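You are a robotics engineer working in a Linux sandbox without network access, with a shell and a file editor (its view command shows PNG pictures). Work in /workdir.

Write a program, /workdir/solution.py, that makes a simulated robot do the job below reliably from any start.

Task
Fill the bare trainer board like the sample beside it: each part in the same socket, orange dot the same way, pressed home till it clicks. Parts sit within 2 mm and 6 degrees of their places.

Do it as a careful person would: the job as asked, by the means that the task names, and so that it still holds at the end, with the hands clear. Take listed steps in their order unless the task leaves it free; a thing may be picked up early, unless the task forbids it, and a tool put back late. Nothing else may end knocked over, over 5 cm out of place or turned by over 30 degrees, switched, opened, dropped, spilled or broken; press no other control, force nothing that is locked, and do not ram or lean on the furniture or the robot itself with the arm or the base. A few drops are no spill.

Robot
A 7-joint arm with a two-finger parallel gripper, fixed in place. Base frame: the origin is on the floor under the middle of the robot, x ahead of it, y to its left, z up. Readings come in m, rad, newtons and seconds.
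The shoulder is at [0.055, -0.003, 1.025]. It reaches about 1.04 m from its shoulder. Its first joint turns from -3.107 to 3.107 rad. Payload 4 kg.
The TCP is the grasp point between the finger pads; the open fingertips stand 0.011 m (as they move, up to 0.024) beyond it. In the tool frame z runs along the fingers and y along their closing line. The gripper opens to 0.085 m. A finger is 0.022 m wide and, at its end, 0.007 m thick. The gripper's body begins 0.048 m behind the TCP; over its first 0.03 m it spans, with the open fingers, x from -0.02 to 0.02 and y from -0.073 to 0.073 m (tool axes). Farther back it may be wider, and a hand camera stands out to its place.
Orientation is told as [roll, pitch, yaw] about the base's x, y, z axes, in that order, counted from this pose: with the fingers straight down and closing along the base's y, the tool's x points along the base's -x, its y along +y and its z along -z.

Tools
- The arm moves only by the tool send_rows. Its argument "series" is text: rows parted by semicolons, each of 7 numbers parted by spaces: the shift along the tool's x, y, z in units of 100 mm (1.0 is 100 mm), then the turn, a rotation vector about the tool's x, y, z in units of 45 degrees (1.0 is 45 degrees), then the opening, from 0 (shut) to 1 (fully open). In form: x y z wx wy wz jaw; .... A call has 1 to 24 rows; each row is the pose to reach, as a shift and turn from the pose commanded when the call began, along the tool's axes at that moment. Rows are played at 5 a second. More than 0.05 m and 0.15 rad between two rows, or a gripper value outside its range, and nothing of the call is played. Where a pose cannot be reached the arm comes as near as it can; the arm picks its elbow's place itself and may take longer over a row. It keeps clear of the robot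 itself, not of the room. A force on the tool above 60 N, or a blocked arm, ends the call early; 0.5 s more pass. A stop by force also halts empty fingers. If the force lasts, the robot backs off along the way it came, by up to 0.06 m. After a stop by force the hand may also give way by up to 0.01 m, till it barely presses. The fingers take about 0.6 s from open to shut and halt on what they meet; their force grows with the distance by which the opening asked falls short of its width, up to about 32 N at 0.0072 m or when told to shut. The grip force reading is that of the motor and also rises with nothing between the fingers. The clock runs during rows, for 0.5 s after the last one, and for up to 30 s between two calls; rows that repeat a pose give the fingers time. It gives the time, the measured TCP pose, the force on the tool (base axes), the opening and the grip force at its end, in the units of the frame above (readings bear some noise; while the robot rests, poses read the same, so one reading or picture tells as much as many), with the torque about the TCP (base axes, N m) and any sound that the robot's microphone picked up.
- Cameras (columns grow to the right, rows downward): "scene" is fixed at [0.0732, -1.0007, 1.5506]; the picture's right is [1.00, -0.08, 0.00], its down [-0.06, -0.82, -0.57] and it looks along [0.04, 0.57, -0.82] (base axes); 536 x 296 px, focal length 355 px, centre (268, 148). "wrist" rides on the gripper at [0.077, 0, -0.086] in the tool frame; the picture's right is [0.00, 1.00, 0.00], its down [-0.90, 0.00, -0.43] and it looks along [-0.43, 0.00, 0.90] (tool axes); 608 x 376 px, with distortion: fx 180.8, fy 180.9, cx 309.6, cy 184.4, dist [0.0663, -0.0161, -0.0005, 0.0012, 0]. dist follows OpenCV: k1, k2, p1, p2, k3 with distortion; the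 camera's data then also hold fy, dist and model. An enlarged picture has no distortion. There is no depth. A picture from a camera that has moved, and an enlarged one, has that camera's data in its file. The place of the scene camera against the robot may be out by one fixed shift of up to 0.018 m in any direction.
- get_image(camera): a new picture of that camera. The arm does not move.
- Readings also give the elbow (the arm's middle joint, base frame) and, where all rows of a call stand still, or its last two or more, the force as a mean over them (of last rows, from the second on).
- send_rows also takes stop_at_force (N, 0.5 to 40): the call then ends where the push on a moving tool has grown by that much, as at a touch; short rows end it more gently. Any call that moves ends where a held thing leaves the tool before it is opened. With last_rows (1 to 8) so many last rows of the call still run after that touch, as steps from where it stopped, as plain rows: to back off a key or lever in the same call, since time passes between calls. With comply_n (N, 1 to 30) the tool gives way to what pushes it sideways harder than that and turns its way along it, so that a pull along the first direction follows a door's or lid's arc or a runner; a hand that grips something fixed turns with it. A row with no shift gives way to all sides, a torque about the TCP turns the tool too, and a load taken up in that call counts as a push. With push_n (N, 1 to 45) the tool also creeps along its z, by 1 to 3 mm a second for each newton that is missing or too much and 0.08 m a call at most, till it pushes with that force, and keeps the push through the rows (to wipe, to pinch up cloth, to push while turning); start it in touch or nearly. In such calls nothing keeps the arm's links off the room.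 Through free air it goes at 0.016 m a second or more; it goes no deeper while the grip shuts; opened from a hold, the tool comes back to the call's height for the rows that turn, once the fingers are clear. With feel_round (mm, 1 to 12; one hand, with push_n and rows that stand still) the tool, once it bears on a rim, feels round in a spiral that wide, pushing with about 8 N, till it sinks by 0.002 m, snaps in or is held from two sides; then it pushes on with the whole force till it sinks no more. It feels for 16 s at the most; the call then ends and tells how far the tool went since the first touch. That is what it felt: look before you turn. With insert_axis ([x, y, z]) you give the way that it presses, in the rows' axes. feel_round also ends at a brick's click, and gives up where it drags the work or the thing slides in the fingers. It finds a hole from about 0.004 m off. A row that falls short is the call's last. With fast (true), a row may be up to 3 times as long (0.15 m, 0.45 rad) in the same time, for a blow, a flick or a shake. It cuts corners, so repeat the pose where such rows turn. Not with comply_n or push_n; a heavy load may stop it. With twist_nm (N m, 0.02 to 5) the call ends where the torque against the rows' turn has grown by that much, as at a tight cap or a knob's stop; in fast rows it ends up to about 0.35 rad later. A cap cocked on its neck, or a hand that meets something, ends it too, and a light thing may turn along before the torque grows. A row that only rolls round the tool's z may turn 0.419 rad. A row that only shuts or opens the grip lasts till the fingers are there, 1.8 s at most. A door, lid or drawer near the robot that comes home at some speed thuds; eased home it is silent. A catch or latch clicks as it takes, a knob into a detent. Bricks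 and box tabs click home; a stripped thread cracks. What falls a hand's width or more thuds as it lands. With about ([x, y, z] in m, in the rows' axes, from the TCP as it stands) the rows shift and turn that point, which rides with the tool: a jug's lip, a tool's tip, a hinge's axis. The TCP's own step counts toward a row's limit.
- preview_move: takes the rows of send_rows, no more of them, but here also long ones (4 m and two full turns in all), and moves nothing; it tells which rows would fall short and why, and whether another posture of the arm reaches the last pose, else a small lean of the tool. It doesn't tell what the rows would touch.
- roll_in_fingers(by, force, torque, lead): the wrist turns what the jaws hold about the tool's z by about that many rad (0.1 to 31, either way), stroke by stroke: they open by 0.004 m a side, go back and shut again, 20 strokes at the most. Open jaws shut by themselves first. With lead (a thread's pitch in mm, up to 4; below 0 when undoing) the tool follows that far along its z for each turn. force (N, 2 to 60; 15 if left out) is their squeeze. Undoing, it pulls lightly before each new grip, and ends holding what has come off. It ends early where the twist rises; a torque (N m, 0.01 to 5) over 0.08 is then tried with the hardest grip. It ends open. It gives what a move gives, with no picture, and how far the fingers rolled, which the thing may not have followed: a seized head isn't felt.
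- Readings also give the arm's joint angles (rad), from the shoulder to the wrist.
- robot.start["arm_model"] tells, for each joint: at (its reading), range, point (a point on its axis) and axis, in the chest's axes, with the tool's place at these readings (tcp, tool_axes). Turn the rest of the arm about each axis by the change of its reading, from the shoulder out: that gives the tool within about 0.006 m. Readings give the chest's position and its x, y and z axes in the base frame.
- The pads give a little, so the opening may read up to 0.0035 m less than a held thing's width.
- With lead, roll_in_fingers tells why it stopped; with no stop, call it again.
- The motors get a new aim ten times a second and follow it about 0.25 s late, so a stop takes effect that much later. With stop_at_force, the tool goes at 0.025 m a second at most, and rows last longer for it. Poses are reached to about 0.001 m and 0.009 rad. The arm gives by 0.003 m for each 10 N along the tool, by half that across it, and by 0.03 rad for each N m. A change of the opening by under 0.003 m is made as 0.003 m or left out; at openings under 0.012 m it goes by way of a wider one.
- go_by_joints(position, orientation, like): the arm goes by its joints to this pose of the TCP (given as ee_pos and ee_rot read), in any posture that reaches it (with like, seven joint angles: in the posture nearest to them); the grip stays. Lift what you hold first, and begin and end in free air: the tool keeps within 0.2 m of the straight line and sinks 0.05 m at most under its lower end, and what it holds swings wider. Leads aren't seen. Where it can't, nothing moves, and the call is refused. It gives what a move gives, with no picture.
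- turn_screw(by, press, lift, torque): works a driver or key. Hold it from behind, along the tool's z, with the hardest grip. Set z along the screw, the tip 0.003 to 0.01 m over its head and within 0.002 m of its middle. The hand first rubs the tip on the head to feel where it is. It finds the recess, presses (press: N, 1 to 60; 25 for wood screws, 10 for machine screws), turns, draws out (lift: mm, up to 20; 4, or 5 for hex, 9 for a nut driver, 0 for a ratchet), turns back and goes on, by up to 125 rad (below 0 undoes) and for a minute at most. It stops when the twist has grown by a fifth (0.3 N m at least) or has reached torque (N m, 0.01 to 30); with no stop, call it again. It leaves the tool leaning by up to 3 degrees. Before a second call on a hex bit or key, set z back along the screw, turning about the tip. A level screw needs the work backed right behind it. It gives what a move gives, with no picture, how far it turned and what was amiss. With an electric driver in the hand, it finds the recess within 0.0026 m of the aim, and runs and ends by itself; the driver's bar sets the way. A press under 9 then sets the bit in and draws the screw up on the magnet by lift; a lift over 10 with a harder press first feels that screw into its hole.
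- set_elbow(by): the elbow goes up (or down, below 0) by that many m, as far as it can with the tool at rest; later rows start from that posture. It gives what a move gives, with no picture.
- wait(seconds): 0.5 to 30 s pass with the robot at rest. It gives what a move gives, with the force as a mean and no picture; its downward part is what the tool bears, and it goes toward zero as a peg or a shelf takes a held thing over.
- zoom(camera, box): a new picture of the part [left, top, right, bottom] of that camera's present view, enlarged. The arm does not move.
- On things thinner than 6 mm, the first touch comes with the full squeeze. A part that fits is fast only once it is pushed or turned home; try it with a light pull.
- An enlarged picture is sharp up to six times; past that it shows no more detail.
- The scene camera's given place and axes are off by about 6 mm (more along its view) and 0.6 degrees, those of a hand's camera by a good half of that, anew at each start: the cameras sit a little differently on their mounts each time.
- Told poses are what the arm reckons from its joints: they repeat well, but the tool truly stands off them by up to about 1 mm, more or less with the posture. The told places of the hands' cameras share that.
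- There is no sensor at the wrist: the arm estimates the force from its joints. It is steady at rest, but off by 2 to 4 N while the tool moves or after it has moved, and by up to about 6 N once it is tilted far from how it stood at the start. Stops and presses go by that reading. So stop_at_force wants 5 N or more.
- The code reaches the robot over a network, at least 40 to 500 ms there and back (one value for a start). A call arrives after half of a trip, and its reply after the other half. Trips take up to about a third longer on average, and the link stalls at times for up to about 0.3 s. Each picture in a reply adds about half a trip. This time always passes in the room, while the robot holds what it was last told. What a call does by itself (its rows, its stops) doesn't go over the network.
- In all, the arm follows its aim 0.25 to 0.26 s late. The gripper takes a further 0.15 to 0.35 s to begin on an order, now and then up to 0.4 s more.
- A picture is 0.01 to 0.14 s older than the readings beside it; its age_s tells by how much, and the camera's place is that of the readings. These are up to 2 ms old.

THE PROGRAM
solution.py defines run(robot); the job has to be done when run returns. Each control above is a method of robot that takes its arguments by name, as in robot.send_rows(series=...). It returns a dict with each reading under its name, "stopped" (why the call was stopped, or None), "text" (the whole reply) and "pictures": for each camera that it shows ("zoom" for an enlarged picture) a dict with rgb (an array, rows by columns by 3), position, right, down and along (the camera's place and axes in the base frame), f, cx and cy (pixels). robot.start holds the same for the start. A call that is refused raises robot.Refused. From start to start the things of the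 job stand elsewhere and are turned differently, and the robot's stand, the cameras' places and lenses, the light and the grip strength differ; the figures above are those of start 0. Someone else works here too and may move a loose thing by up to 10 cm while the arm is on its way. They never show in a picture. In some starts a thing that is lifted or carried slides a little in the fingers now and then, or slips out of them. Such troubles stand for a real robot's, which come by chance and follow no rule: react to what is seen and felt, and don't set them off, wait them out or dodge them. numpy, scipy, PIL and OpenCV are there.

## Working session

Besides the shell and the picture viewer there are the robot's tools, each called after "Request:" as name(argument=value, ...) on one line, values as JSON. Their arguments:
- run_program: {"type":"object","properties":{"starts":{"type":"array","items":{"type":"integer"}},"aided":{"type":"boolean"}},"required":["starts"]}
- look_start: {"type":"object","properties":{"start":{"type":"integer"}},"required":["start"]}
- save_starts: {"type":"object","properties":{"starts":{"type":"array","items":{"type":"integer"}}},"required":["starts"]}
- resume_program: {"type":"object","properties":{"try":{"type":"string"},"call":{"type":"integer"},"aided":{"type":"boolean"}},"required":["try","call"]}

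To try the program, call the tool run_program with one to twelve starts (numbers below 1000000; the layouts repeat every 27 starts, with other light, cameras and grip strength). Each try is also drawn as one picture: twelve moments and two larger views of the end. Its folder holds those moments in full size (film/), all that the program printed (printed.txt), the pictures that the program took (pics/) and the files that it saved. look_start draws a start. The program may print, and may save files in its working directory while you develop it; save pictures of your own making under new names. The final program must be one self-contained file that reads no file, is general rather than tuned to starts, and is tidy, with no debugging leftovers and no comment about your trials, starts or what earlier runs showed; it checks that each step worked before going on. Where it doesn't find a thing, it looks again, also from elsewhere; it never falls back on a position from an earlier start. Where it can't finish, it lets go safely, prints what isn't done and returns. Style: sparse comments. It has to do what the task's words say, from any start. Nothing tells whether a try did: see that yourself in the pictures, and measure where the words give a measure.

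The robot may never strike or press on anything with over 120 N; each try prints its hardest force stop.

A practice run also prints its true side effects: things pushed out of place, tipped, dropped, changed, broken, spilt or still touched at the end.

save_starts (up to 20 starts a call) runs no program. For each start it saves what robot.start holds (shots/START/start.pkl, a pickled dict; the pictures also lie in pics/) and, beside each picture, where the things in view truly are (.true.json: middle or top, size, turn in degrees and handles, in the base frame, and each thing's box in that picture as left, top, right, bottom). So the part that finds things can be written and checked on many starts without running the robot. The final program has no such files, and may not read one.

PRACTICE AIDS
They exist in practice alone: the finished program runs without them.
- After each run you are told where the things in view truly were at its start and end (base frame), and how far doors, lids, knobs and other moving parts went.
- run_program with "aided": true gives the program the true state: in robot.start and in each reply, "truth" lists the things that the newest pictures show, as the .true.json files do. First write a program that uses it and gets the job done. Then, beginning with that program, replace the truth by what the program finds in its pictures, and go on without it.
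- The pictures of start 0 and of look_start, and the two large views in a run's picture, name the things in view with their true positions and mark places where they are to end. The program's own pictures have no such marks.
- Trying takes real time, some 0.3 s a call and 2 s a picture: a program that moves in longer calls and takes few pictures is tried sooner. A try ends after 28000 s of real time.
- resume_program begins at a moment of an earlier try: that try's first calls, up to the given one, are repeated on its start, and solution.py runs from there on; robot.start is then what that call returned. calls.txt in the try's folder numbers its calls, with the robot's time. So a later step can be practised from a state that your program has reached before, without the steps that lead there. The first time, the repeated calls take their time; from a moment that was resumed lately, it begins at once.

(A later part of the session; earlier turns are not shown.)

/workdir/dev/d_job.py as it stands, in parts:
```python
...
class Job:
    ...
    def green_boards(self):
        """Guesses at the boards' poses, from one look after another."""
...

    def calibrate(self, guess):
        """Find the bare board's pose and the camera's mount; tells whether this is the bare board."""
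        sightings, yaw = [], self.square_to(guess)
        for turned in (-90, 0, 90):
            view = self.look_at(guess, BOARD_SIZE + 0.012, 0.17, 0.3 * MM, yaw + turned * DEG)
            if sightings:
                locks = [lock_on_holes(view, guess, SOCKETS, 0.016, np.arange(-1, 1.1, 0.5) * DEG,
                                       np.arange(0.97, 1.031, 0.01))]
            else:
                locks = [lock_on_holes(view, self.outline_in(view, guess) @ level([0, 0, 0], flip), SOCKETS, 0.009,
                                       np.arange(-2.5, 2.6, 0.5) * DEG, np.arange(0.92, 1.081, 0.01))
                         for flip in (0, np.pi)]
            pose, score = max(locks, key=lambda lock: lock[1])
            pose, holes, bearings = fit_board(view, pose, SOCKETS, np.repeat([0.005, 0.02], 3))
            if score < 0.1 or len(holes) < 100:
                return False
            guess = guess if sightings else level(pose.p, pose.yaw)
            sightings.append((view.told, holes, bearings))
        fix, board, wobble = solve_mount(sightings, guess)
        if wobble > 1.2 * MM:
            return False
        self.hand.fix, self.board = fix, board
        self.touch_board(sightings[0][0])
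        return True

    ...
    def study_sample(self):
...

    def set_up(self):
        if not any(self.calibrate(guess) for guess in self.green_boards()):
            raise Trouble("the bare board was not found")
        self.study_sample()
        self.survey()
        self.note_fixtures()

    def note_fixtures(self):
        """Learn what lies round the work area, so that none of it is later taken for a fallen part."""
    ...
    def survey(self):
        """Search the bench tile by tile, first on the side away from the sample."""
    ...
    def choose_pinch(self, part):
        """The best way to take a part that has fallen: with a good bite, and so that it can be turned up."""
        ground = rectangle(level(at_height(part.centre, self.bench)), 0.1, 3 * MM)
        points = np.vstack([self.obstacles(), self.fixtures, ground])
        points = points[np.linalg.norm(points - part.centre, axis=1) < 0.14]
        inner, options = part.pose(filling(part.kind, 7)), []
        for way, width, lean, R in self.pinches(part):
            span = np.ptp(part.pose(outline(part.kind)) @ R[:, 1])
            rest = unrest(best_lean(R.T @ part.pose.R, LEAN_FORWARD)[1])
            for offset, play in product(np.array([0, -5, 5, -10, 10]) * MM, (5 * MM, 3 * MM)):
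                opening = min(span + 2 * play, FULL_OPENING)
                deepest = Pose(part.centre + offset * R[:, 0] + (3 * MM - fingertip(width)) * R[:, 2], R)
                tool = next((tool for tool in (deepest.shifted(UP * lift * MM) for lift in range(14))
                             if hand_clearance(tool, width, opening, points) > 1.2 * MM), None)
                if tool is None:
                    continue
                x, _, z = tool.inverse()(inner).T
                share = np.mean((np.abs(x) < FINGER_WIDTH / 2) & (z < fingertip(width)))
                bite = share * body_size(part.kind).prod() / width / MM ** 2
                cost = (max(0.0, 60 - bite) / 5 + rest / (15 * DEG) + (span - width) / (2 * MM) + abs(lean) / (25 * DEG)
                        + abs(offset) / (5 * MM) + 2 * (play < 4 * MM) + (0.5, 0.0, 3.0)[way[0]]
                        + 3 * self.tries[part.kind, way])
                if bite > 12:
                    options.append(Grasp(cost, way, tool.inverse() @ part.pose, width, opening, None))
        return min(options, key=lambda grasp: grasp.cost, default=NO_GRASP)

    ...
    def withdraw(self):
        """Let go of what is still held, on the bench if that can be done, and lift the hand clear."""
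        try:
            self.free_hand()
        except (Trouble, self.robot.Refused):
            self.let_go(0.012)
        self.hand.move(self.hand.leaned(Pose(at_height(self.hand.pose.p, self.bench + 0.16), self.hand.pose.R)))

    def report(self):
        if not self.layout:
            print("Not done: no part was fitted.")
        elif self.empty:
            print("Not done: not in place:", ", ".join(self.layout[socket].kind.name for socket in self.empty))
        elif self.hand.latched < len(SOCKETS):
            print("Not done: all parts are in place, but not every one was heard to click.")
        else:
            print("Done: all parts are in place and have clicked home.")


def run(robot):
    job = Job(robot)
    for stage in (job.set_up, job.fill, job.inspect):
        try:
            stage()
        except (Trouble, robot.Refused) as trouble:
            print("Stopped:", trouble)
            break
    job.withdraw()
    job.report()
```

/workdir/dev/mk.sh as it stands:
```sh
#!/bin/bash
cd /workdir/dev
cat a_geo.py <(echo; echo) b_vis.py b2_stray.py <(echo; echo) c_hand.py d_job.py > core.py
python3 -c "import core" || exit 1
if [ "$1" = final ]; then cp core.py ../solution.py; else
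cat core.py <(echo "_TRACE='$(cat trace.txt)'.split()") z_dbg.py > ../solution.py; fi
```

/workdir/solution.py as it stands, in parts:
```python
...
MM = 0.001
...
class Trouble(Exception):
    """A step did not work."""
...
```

```bash
cd /workdir/dev; python3 - <<'E'
def sub(fn,a,b):
    s=open(fn).read(); assert s.count(a)==1,(fn,a,s.count(a)); open(fn,'w').write(s.replace(a,b))
sub('d_job.py','product(np.array([0, -5, 5, -10, 10]) * MM, (5 * MM, 3 * MM))','product(np.array([0, -3, 3, -6, 6, -10, 10]) * MM, np.array([5, 3, 1.8]) * MM)')
sub('d_job.py','''+ abs(offset) / (5 * MM) + 2 * (play < 4 * MM) + (0.5, 0.0, 3.0)[way[0]]''','''+ abs(offset) / (5 * MM) + (5 - play / MM) + (0.5, 0.0, 3.0)[way[0]]''')
sub('d_job.py','''    def set_up(self):
        if not any(self.calibrate(guess) for guess in self.green_boards()):
            raise Trouble("the bare board was not found")
        self.study_sample()
        self.survey()
        self.note_fixtures()

''','')
sub('d_job.py','''    def calibrate(self, guess):''','''    def find_board(self):
        if not any(self.calibrate(guess) for guess in self.green_boards()):
            raise Trouble("the bare board was not found")

    def calibrate(self, guess):''')
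sub('d_job.py','''def run(robot):
    job = Job(robot)
    for stage in (job.set_up, job.fill, job.inspect):
        try:
            stage()
        except (Trouble, robot.Refused) as trouble:
            print("Stopped:", trouble)
            break
    job.withdraw()
    job.report()
''','''def run(robot):
    job = Job(robot)
    for stage in (job.find_board, job.study_sample, job.survey, job.note_fixtures, job.fill, job.inspect, job.fill):
        if not job.attempt(stage):
            break
    job.attempt(job.withdraw)
    job.report()
''')
sub('d_job.py','''    def report(self):''','''    def attempt(self, stage):
        for _ in range(3):
            try:
                stage()
                return True
            except (Trouble, self.robot.Refused) as trouble:
                print("Trying again:", trouble)
        return False

    def report(self):''')
E
sed -n '/def fill/,$p' d_job.py; ./mk.sh final; python3 -m pyflakes ../solution.py; python3 - <<'E'
import ast,re
src=open('/workdir/solution.py').read(); t=ast.parse(src)
names=set()
for n in ast.walk(t):
    if isinstance(n,(ast.FunctionDef,ast.ClassDef)): names.add(n.name)
    if isinstance(n,ast.alias): names.add(n.asname or n.name)
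    if isinstance(n,ast.Attribute) and isinstance(n.ctx,ast.Store): names.add(n.attr)
for n in t.body:
    if isinstance(n,ast.Assign):
        for x in ast.walk(n.targets[0]):
            if isinstance(x,ast.Name): names.add(x.id)
print([n for n in names if len(re.findall(r'\b'+n+r'\b',src))<2])
for f in ast.walk(t):
    if isinstance(f,ast.FunctionDef):
        st={x.id for x in ast.walk(f) if isinstance(x,ast.Name) and isinstance(x.ctx,ast.Store)}|{a.arg for a in f.args.args}
        ld={x.id for x in ast.walk(f) if isinstance(x,ast.Name) and isinstance(x.ctx,ast.Load)}
        u=st-ld-{'_','self'}
        if u: print(f.name,u)
print(max(len(l) for l in src.split('\n')), len(src.split('\n')), [m.start() for m in re.finditer(r'\n\n\n\n',src)])
E
grep -n "#" ../solution.py
```

```text
    def filled(self):
        return [socket for socket in range(len(self.layout)) if socket not in self.empty]

    def known_parts(self):
        return self.parts + self.hemmed_in + [self.seat(socket) for socket in self.filled()]

    def scan(self, view, centre, size):
        """Note the upright parts that a view shows on the bench."""
        boards = [self.board, self.sample]
        faces = {self.layout[i].kind: self.layout[i].face for i in self.empty}.values()
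        seated = np.array([board(part.dot) for board in boards for part in self.layout])
        found = []
        for dot in find_dots(view, level(at_height(centre, self.bench + 0.0125)), size):
            if any(covers(board, BOARD_SIZE, dot) for board in boards):
                continue
            if np.linalg.norm(view.onto(seated, dot[2]) - dot, axis=1).min() < 4 * MM:
                continue
            part = recognise(view, dot, faces, self.bench)
            if part is not None:
                found.append(part)
                self.parts = [p for p in self.parts if np.linalg.norm(p.pose.p - part.pose.p) > 0.012] + [part]
                self.places.append(part.pose.p)
                self.fixtures = self.fixtures[~covers(part.pose, body_size(part.kind)[:2] + 0.024, self.fixtures)]
        return found

    def survey(self):
        """Search the bench tile by tile, first on the side away from the sample."""
        away = self.board.p - self.sample.p
        start = at_height(self.board.p + 0.16 * away / np.linalg.norm(away), self.bench + 0.01)
        for radius, turned, shift in SEARCHES:
            grid = level(start, self.square_to(self.board) + turned)
            spots = [grid([*(np.array(cell) - 3 + shift) * TILE, 0.0]) for cell in np.ndindex(7, 7)]
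            spots = [spot for spot in spots if np.linalg.norm(spot - start) < radius]
            spots = [self.in_range(spot) for spot in spots if np.linalg.norm(self.in_range(spot) - spot) < 0.1]
            while spots and self.missing():
                spot = spots.pop(int(np.argmin([np.linalg.norm(s - self.hand.pose.p) for s in spots])))
                self.scan(self.look_at(Pose(spot, grid.R), TILE + 0.02, 0.27, 0.42 * MM, grid.yaw), spot, 0.42)
            if self.parts:
                return

    def locate(self, part):
        """Look again where a part lay, then all round that place: (the part, what lies round it)."""
        self.parts.remove(part)
        spot = part.pose.p
        for size, height, grain, turned in ((0.09, 0.16, 0.3 * MM, 0.0), (0.25, 0.26, 0.42 * MM, 40 * DEG)):
            yaw = self.facing(spot) + turned
            view = self.look_at(level(spot, yaw), size, height, grain, yaw)
            found = [p for p in self.scan(view, spot, 1.5 * size) if p.kind == part.kind]
            if found:
                part = min(found, key=lambda p: np.linalg.norm(p.pose.p - spot))
                return part, self.clutter(view, part.pose.p, 0.12, [part])
        self.lost.append(part)
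        raise Trouble(f"the {part.kind.name} is no longer where it was")

    def clutter(self, view, centre, size, parts):
        """Points on whatever lies on the bench besides these parts."""
        plan, mask = find_clutter(view, at_height(centre, self.bench), size, [self.board, self.sample])
        for part in parts:
            erase(plan, mask, view, part, 3 * MM)
        return plan.points(3 * np.argwhere(mask[::3, ::3])[:, ::-1]) + UP * CLUTTER_HEIGHT

    def evidence(self, face, spot, size, height, grain):
        """Look at a place from four sides."""
        spot, found = at_height(spot, self.bench + 0.015), []
        outward = -turn_z(self.facing(spot))[:, 0]
        for side, out in ((90, 1), (90, -1), (-90, -1), (-90, 1)):
            tool = Pose(spot + 0.07 * out * outward + UP * height, upright(self.facing(spot) + side * DEG))
            self.rise()
            self.hand.move(self.hand.leaned(tool), 0.0)
            view = self.hand.look(rectangle(level(spot), size), grain)
            found.append(Evidence(view, spot, size + 0.025, face, self.board, self.known_parts(), self.fixtures))
        return found

    def cover(self, first, spacing):
        """Places from which to see the board and everywhere that parts have lain, the nearest first."""
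        tiles = [first]
        for point in np.vstack([rectangle(self.board, BOARD_SIZE), *self.places]):
            if min(np.linalg.norm((point - tile)[:2]) for tile in tiles) > spacing:
                tiles.append(point)
        return sorted(tiles, key=lambda tile: np.linalg.norm(tile - first))

    def hunt(self, lost):
        """Find a part that may lie any way up, first round where it was lost, then all over the work area."""
        for tile in self.cover(lost.centre, 0.08):
            for spot in likely_spots(self.evidence(lost.face, tile, 0.17, 0.15, 0.45 * MM), tile, 0.08, self.bench):
                close = self.evidence(lost.face, spot, 0.075, 0.08, 0.3 * MM)
                for spot in likely_spots(close, spot, 0.016, self.bench)[:1]:
                    part = fit_stray(close, lost, spot, self.bench)
                    if np.mean([e.for_outline(part) for e in close]) > 0.17:
                        return part
        return None

    # Taking parts

    def obstacles(self, own=None):
        """Points on the boards and on the known parts."""
        points = [rectangle(self.board.shifted(UP * (BOARD_TOP - SOCKET_TOP)), BOARD_SIZE, 3 * MM),
                  rectangle(self.sample.shifted(UP * 0.01), BOARD_SIZE + 0.01, 5 * MM)]
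        points += [socket_top(self.board, SOCKETS[socket], 3 * MM) for socket in self.empty]
        points += [rectangle(part.pose @ level(-UP * depth * MM), body_size(part.kind)[:2], 3 * MM)
                   for part in self.known_parts() if part is not own for depth in (0, part.kind.height)]
        return np.vstack(points)

    def tool_for(self, part, quarter, width, offset, lean):
        """The tool's pose at which the fingers hold a part, their lowest corner just above its pins."""
        yaw = part.pose.yaw + quarter * np.pi / 2
        R = upright(yaw, lean)
        corner = FINGER_WIDTH / 2 * np.sin(lean)
        tip = part.pose.p + (offset + corner) * upright(yaw)[:, 0] + UP * (corner + 1 * MM - body_size(part.kind)[2])
        return Pose(tip - fingertip(width) * R[:, 2], R)

    def choose_grasp(self, part, obstacles):
        """The best way to take a part: clear of its neighbours, within reach and fit for its socket."""
        hand, kind = self.hand, part.kind
        socket = next(i for i in self.empty if self.layout[i].kind == kind)
        options = []
        for quarter in range(4):
            width = (kind.width if quarter % 2 else kind.length) * MM
            lean = next((a for a in np.arange(0, 50, 2) * DEG
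                         if hand.reaches(self.tool_for(part, quarter, width, 0.0, a).shifted(UP * CLEAR))), None)
            if lean is None:
                continue
            along, across = ((obstacles - part.pose.p) @ upright(part.pose.yaw + quarter * np.pi / 2))[:, :2].T
            for offset in np.array([0, -4, 4, -8, 8]) * MM:
                tool = self.tool_for(part, quarter, width, offset, lean)
                if abs(hand.roll(tool)) > ROLL_LIMIT:
                    continue
                held = tool.inverse() @ part.pose
                direct = lean <= 30 * DEG and hand.can((self.seat(socket).pose @ held.inverse()).shifted(UP * 0.03))
                for play in (5 * MM, 2.5 * MM):
                    room = np.maximum(np.abs(along - offset) - FINGER_WIDTH / 2 - 0.008 * np.tan(lean),
                                      np.abs(across) - width / 2 - play - FINGER_THICKNESS).min()
                    cost = (2.5 * (quarter % 2 == 0) + abs(offset) / (3 * MM) + 2 * (play < 4 * MM) + lean / (8 * DEG)
                            + 5 * (not direct) + 3 * max(0.0, 2.5 - room / MM) + 2 * self.tries[kind, quarter])
                    options.append(Grasp(cost, quarter, held, width, width + 2 * play, socket if direct else None))
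        return min(options, key=lambda grasp: grasp.cost, default=NO_GRASP)

    def pinches(self, part):
        """The tool's turns that close on two opposite faces of a part, whichever way up it lies."""
        for axis, width in enumerate(np.array([part.kind.width, part.kind.length, part.kind.height]) * MM):
            for sign in (1, -1):
                line = sign * part.pose.R[:, axis]
                leans = [a for a in np.array([-25, -12, 0, 15, 30, 45]) * DEG if abs(line[2]) < 0.75
                         and self.hand.can(Pose(part.centre + UP * 0.07, upright(heading(line) - np.pi / 2, a)))]
                for lean in [a for a in leans if a <= 0] or leans[:1]:
                    yield (axis, sign), width, lean, upright(heading(line) - np.pi / 2, lean)

    def choose_pinch(self, part):
        """The best way to take a part that has fallen: with a good bite, and so that it can be turned up."""
        ground = rectangle(level(at_height(part.centre, self.bench)), 0.1, 3 * MM)
        points = np.vstack([self.obstacles(), self.fixtures, ground])
        points = points[np.linalg.norm(points - part.centre, axis=1) < 0.14]
        inner, options = part.pose(filling(part.kind, 7)), []
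        for way, width, lean, R in self.pinches(part):
            span = np.ptp(part.pose(outline(part.kind)) @ R[:, 1])
            rest = unrest(best_lean(R.T @ part.pose.R, LEAN_FORWARD)[1])
            for offset, play in product(np.array([0, -3, 3, -6, 6, -10, 10]) * MM, np.array([5, 3, 1.8]) * MM):
                opening = min(span + 2 * play, FULL_OPENING)
                deepest = Pose(part.centre + offset * R[:, 0] + (3 * MM - fingertip(width)) * R[:, 2], R)
                tool = next((tool for tool in (deepest.shifted(UP * lift * MM) for lift in range(14))
                             if hand_clearance(tool, width, opening, points) > 1.2 * MM), None)
                if tool is None:
                    continue
                x, _, z = tool.inverse()(inner).T
                share = np.mean((np.abs(x) < FINGER_WIDTH / 2) & (z < fingertip(width)))
                bite = share * body_size(part.kind).prod() / width / MM ** 2
                cost = (max(0.0, 60 - bite) / 5 + rest / (15 * DEG) + (span - width) / (2 * MM) + abs(lean) / (25 * DEG)
                        + abs(offset) / (5 * MM) + (5 - play / MM) + (0.5, 0.0, 3.0)[way[0]]
                        + 3 * self.tries[part.kind, way])
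                if bite > 12:
                    options.append(Grasp(cost, way, tool.inverse() @ part.pose, width, opening, None))
        return min(options, key=lambda grasp: grasp.cost, default=NO_GRASP)

    def hover(self, part, grasp):
        tool = part.pose @ grasp.held.inverse()
        self.rise()
        self.hand.go(Pose(at_height(tool.p, self.bench + CLEAR + TIP), tool.R), grasp.opening)
        return tool

    def aim(self, part):
        """Take a close look at an upright part from just above it."""
        view = self.hand.look(part.pose(outline(part.kind, 0.008)), 0.1 * MM)
        dot = find_own_dot(view, part, 5 * MM)
        if dot is not None:
            part.pose = part.face.search(view, dot, part.pose.yaw + np.arange(-6, 7, 2) * DEG)[1]
        if part.face.likeness(view, part.pose) < 0.2:
            raise Trouble(f"the {part.kind.name} has moved")

    def close_on(self, part, grasp, squeeze):
        hand, tool = self.hand, part.pose @ grasp.held.inverse()
        self.tries[part.kind, grasp.way] += 1
        hand.go(tool.shifted(UP * 0.016))
        hand.go(tool, stride=0.003, stop_at_force=10)
        hand.grip(squeeze)
        if not grasp.width - 4.5 * MM < hand.gap < grasp.opening - 3 * MM:
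            hand.grip(grasp.opening)
            raise Trouble(f"the fingers did not close on the {part.kind.name}")
        self.tries[part.kind, grasp.way] -= 1
        self.held, self.rest, hand.loaded = Part(part.face, grasp.held), tool, True

    def pick(self, part, grasp):
        hand = self.hand
        hand.go(self.hover(part, grasp).shifted(UP * 0.022))
        self.aim(part)
        self.close_on(part, grasp, 0.0)
        self.parts.remove(part)
        self.follow(part.pose.p[2])
        hand.go(hand.pose.shifted(UP * CARRY))

    def in_hand(self):
        return Part(self.held.face, self.hand.pose @ self.held.pose)

    def follow(self, top=None):
        """See where the part's dot sits in the fingers now; top is the part's height, if that is known."""
        view = self.hand.look(self.in_hand().pose(outline(self.held.kind, 0.006)), 0.1 * MM)
        if top is not None:
            self.shift_held(UP * (top - self.in_hand().pose.p[2]))
        dot = find_own_dot(view, self.in_hand(), 8 * MM)
        if dot is not None:
            self.shift_held(dot - self.in_hand().dot)

    def shift_held(self, step):
        self.held.pose = self.held.pose.shifted(self.hand.pose.R.T @ step)

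    # Putting parts down

    def free_spots(self, own):
        """Bare places between the board and where parts have lain, and the things round them."""
        ground = Delaunay(np.vstack([rectangle(self.board, BOARD_SIZE), *self.places])[:, :2])
        centre = at_height(np.mean([*self.places, own.centre], axis=0), self.bench)
        yaw = self.facing(centre)
        view = self.look_at(level(centre, yaw), 0.3, 0.3, 0.9 * MM, yaw)
        things = np.vstack([self.clutter(view, centre, 0.3, [own]), self.obstacles(own)])
        spots = rectangle(level(centre, yaw), 0.22, 0.012)
        room = np.minimum(cKDTree(things[:, :2]).query(spots[:, :2])[0], 0.05)
        far = np.maximum(np.linalg.norm((spots - self.hand.shoulder)[:, :2], axis=1) - 0.6, 0.0)
        cost = 0.5 * far - room + 0.03 * np.linalg.norm(spots - own.centre, axis=1)
        cost += ground.find_simplex(spots[:, :2]) < 0
        return [(cost[i], spots[i]) for i in np.argsort(cost)[:24]], things

    def plan_rest(self, part, grasp):
        """The tool's pose at which the part can be put on a bare place, as near to upright as the hand can lean."""
        spots, things = self.free_spots(part)
        fingers = rectangle(level(UP * fingertip(grasp.width)), FINGER_WIDTH)
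        solid = np.vstack([grasp.held(outline(part.kind)), fingers])
        options = []
        for limit in (LEAN_FORWARD, 45 * DEG, 30 * DEG):
            lean, ends = best_lean(grasp.held.R, limit)
            # A lean across the arm's plane keeps the wrist from straightening.
            for (cost, spot), side in product(spots, np.array([-70, -50, 50, 70]) * DEG):
                R = upright(self.facing(spot) + side, lean)
                middle = R @ Part(part.face, grasp.held).centre
                tool = Pose(spot - at_height(middle, (solid @ R[2]).min()), R)
                if self.hand.can(tool.shifted(UP * CLEAR)):
                    room = hand_clearance(tool, 0.0, grasp.width + 0.012, things)
                    options.append((cost / 0.005 + unrest(ends) / (10 * DEG) + max(0.0, 6 - room / MM), tool))
        if not options:
            raise Trouble(f"there is no place to put the {part.kind.name} down")
        return min(options, key=lambda option: option[0])[1]

    def set_down(self, tool):
        hand = self.hand
        swing = np.linalg.norm(self.held.pose(outline(self.held.kind))[:, ::2], axis=1).max()
        height = max(self.bench + CARRY + swing, hand.pose.p[2])
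        hand.go(Pose(at_height(hand.pose.p, height), hand.pose.R), 0.0)
        hand.go(Pose(at_height(tool.p, height), tool.R), stride=0.02)
        hand.go(tool.shifted(UP * 0.014))
        hand.move(tool.shifted(-UP * 0.002), stride=0.002, stop_at_force=6)
        part = self.let_go(0.012)
        if part.pose.tilt < 2 * DEG:
            self.parts.append(Part(part.face, level(at_height(part.pose.p, self.bench + part.kind.height * MM),
                                                    part.pose.yaw)))
        else:
            self.lost.append(part)

    def let_go(self, wider):
        part, self.held, self.hand.loaded = self.in_hand(), None, False
        self.hand.grip(max(self.hand.gap, 0.01) + wider)
        return part

    # Fitting parts

    def track_board(self, view, guess, socket, reach, turns):
        """Update the board's pose on the holes in view; tells whether this socket is seen bare."""
        sockets = [SOCKETS[i] for i in self.empty]
        board = lock_on_holes(view, guess, sockets, reach, turns, [1.0])[0]
        board = fit_board(view, board, sockets, np.array([2e-3, 2e-3, 1e-6, 1e-6, 1e-6, 2e-3]))[0]
        if board is None or len(sight_holes(view, board, [SOCKETS[socket]], 0.5 * MM)[0]) < 1.5 * SOCKETS[socket].pins:
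            return False
        self.board = board
        return True

    def find_board_again(self, socket):
        yaw = self.square_to(self.board)
        guess = self.outline_in(self.look_at(self.board, None, 0.3, None, yaw), self.board)
        guess = level(guess.p, min(guess.yaw + np.array([0, np.pi]), key=lambda a: abs(wrap(a - self.board.yaw))))
        view = self.look_at(guess, BOARD_SIZE + 0.012, 0.17, 0.3 * MM, self.square_to(guess))
        return self.track_board(view, guess, socket, 0.008, np.arange(-3, 3.1, 0.5) * DEG)

    def goal(self, socket):
        return self.seat(socket).pose @ self.held.pose.inverse()

    def approach(self, socket):
        """Bring the held part over its socket, stopping short of it to see that it is bare."""
        hand, over = self.hand, UP * (CARRY + PIN - SOCKET_TOP)
        ahead = at_height(self.goal(socket).R[:, 0], 0.0)
        ahead /= np.linalg.norm(ahead)
        short = ahead * np.ptp(self.seat(socket).pose(outline(self.held.kind)) @ ahead)
        hand.go(self.goal(socket).shifted(over - short), stride=0.02)
        view = hand.look(rectangle(self.board @ level(socket_centre(SOCKETS[socket])), 0.07), 0.25 * MM)
        if not (self.track_board(view, self.board, socket, 0.003, [0.0]) or self.find_board_again(socket)):
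            raise Trouble(f"the socket of the {self.held.kind.name} is not clear")
        hand.go(self.goal(socket).shifted(over), stride=0.02)

    def enter(self, socket):
        """Lower the pins into the socket. An early touch tells that the part has slid down in the fingers."""
        hand = self.hand
        for _ in range(4):
            hand.go(self.goal(socket).shifted(UP * 0.008))
            self.follow()
            goal = self.goal(socket)
            hand.go(goal.shifted(UP * 0.005))
            hand.go(goal.shifted(-UP * 0.0015), stride=0.002)
            early = hand.measured.p[2] - goal.p[2] - CLICK_TRAVEL
            if early < 0.9 * MM:
                return
            sight = self.in_hand().dot - (hand.pose @ CAMERA_MOUNT).p
            self.shift_held(sight * early / -sight[2])
        raise Trouble(f"the {self.held.kind.name} does not enter its socket")

    def press(self, limit):
        """Push straight down till there is a click, the force is at its limit or the fingers slide."""
        hand = self.hand
        latched, start = hand.latched, Pose(at_height(hand.pose.p, hand.measured.p[2]), hand.pose.R)
        for depth in np.arange(9, 31, 3) * MM:
            deeper = start.shifted(-UP * depth)
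            hand.rows(hand.path(deeper, 0.002) + [deeper] * 2, pressing=True)
            slid = start.p[2] - hand.measured.p[2] > 0.003
            if hand.latched > latched or hand.stopped or hand.force[2] > limit or slid:
                break
        # A little of the push stays on, so that the hand never draws the part out again.
        hand.move(Pose(at_height(start.p, hand.measured.p[2] - 0.003), start.R), stride=0.004, pressing=True)

    def insert(self, socket):
        hand, latched = self.hand, self.hand.latched
        self.approach(socket)
        self.enter(socket)
        if hand.latched <= latched:
            self.press(28.0)
        part = self.let_go(0.007)
        self.lost.append(part)
        hand.go(hand.pose.shifted(UP * 0.035))
        if not self.is_seated(socket):
            raise Trouble(f"the {part.kind.name} is not in its socket")
        self.lost.remove(part)
        self.accept(socket, hand.latched > latched)

    def accept(self, socket, clicked):
        self.empty.remove(socket)
        self.tries[self.layout[socket].kind] = 0
        if not clicked:
            self.press_top(socket)

    def press_top(self, socket):
        """Press a part home with the shut fingertips."""
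        hand = self.hand
        goal = Pose(self.seat(socket).pose.p + UP * TIP, upright(self.square_to(self.board)))
        self.rise()
        hand.go(goal.shifted(UP * 0.025), 0.0)
        hand.grip(0.0)
        hand.go(goal.shifted(UP * 0.006))
        hand.move(goal.shifted(-UP * 0.002), stride=0.002)
        self.press(38.0)
        hand.go(goal.shifted(UP * 0.03))

    def is_seated(self, socket):
        """Whether the part's dot is seen in its place, from here or else from another side."""
        seat = self.seat(socket)
        view = self.hand.look(seat.pose(outline(seat.kind, 0.006)), 0.1 * MM)
        for side in (60, -60, None):
            if find_own_dot(view, seat, 1.5 * MM) is not None:
                return True
            if side:
                view = self.look_at(level(seat.dot), 0.03, 0.14, 0.15 * MM, self.facing(seat.dot) + side * DEG)
        return False

    # The whole job

    def fit(self, part):
        self.tries[part.kind] += 1
        part, clutter = self.locate(part)
        grasp = self.choose_grasp(part, np.vstack([self.obstacles(part), clutter]))
        if grasp is NO_GRASP:
            raise Trouble(f"the {part.kind.name} is out of reach")
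        rest = self.plan_rest(part, grasp) if grasp.socket is None else None
        self.pick(part, grasp)
        if rest is None:
            self.insert(grasp.socket)
        else:
            self.set_down(rest)

    def retrieve(self, lost):
        """Find a fallen part and, unless it stands on the bench, put it there nearer to upright."""
        self.tries[lost.kind] += 1
        part = self.hunt(lost)
        self.lost.remove(lost)
        if part is None:
            self.tries[lost.kind] += MOST_TRIES // 2
            raise Trouble(f"the {lost.kind.name} was not found")
        if part.pose.tilt < 12 * DEG:
            if part.pose.p[2] < self.bench + (part.kind.height + 3) * MM:
                self.parts.append(part)
                return
            for socket in self.empty:
                seat = self.seat(socket)
                if seat.kind == part.kind and np.linalg.norm(seat.dot - part.dot) < 3 * MM and self.is_seated(socket):
                    self.accept(socket, False)
                    return
        grasp = self.choose_pinch(part)
        if grasp is NO_GRASP:
            self.hemmed_in.append(part)
            raise Trouble(f"the fingers cannot get at the {part.kind.name}")
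        self.lost.append(part)
        rest = self.plan_rest(part, grasp)
        self.hover(part, grasp)
        self.close_on(part, grasp, grasp.width - 0.008)
        self.lost.remove(part)
        self.set_down(rest)

    def free_hand(self):
        """Put back a part that is still held, or note where it fell."""
        if self.held is not None and self.hand.loaded:
            self.set_down(self.rest)
        elif self.held is not None:
            self.lost.append(Part(self.held.face, self.hand.slipped_at @ self.held.pose))
            self.held = None

    def open_kinds(self):
        return [kind for kind in self.wanted() if self.tries[kind] < MOST_TRIES]

    def step(self):
        """Deal with a fallen part first, then with the part that is easiest to take, then search."""
        self.lost = [part for part in self.lost if part.kind in self.wanted()]
        parts = [part for part in self.parts if part.kind in self.open_kinds()]
        lost = [part for part in self.lost if part.kind in self.missing()
                and self.tries[part.kind] < (MOST_TRIES // 2 if parts else MOST_TRIES)]
        if lost:
            self.retrieve(lost[-1])
        elif parts:
            self.fit(min(parts, key=lambda p: self.choose_grasp(p, self.obstacles(p)).cost + self.tries[p.kind]))
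        elif self.hemmed_in:
            self.tries[self.hemmed_in[0].kind] += 2
            self.lost.append(self.hemmed_in.pop(0))
        else:
            self.survey()
            if not any(part.kind in self.open_kinds() for part in self.parts):
                self.tries.update(self.open_kinds() * 3)
                self.lost = [Part(self.layout[socket].face, self.board) for socket in self.empty]

    def fill(self):
        for _ in range(MOST_TRIES * len(SOCKETS)):
            try:
                self.free_hand()
                if not self.open_kinds():
                    return
                self.step()
            except (Trouble, self.robot.Refused) as trouble:
                print("Trying again:", trouble)

    def inspect(self):
        """Look over the filled sockets, and press on their parts while a click is still owed."""
        view = self.look_at(self.board, BOARD_SIZE + 0.012, 0.18, 0.2 * MM, self.square_to(self.board))
        for socket in self.filled():
            if find_own_dot(view, self.seat(socket), 1.5 * MM) is None and not self.is_seated(socket):
                self.empty.append(socket)
        for socket in self.filled():
            if self.hand.latched < len(self.filled()):
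                self.press_top(socket)

    def withdraw(self):
        """Let go of what is still held, on the bench if that can be done, and lift the hand clear."""
        try:
            self.free_hand()
        except (Trouble, self.robot.Refused):
            self.let_go(0.012)
        self.hand.move(self.hand.leaned(Pose(at_height(self.hand.pose.p, self.bench + 0.16), self.hand.pose.R)))

    def attempt(self, stage):
        for _ in range(3):
            try:
                stage()
                return True
            except (Trouble, self.robot.Refused) as trouble:
                print("Trying again:", trouble)
        return False

    def report(self):
        if not self.layout:
            print("Not done: no part was fitted.")
        elif self.empty:
            print("Not done: not in place:", ", ".join(self.layout[socket].kind.name for socket in self.empty))
        elif self.hand.latched < len(SOCKETS):
            print("Not done: all parts are in place, but not every one was heard to click.")
        else:
            print("Done: all parts are in place and have clicked home.")


def run(robot):
    job = Job(robot)
    for stage in (job.find_board, job.study_sample, job.survey, job.note_fixtures, job.fill, job.inspect, job.fill):
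        if not job.attempt(stage):
            break
    job.attempt(job.withdraw)
    job.report()
['__matmul__', '__call__', 'run']
120 1499 [22117]
17:# The kit, in mm. A part's y runs from its dot end to its other end, and its origin is mid-top.
45:# The hand, in m.
763:                # The robot may tell of a slip one call after the fingers have.
830:# Rounds of the search for parts: (radius, turn of the camera, shift of the grid).
863:    # Looking
907:    # Setting up
974:    # Finding parts
1077:    # Taking parts
1209:    # Putting parts down
1233:            # A lean across the arm's plane keeps the wrist from straightening.
1265:    # Fitting parts
1325:        # A little of the push stays on, so that the hand never draws the part out again.
1371:    # The whole job
python3.13: No module named pyflakes
```

```bash
cd /workdir/dev; sed -i 's/# The robot may tell of a slip one call after the fingers have./# A slip that is already noted is no reason to stop./' c_hand.py
python3 - <<'E'
s=open('b_vis.py').read().rstrip('\n')+'\n'; open('b_vis.py','w').write(s)
s='\n\n'+open('b2_stray.py').read().lstrip('\n'); open('b2_stray.py','w').write(s)
E
./mk.sh final; python3 - <<'E'
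import re
src=open('/workdir/solution.py').read()
print([m.start() for m in re.finditer(r'\n\n\n\n',src)], re.findall(r'truth|pickle|open\(|_S\[|log\(',src), len(src.split('\n')))
E
md5sum ../solution.py; cp ../solution.py final1.py
```

```text
[] ['log(', 'log(', 'log('] 1497
4a4b7fb4f74194aeb7b56d896a9d05e4  ../solution.py
```

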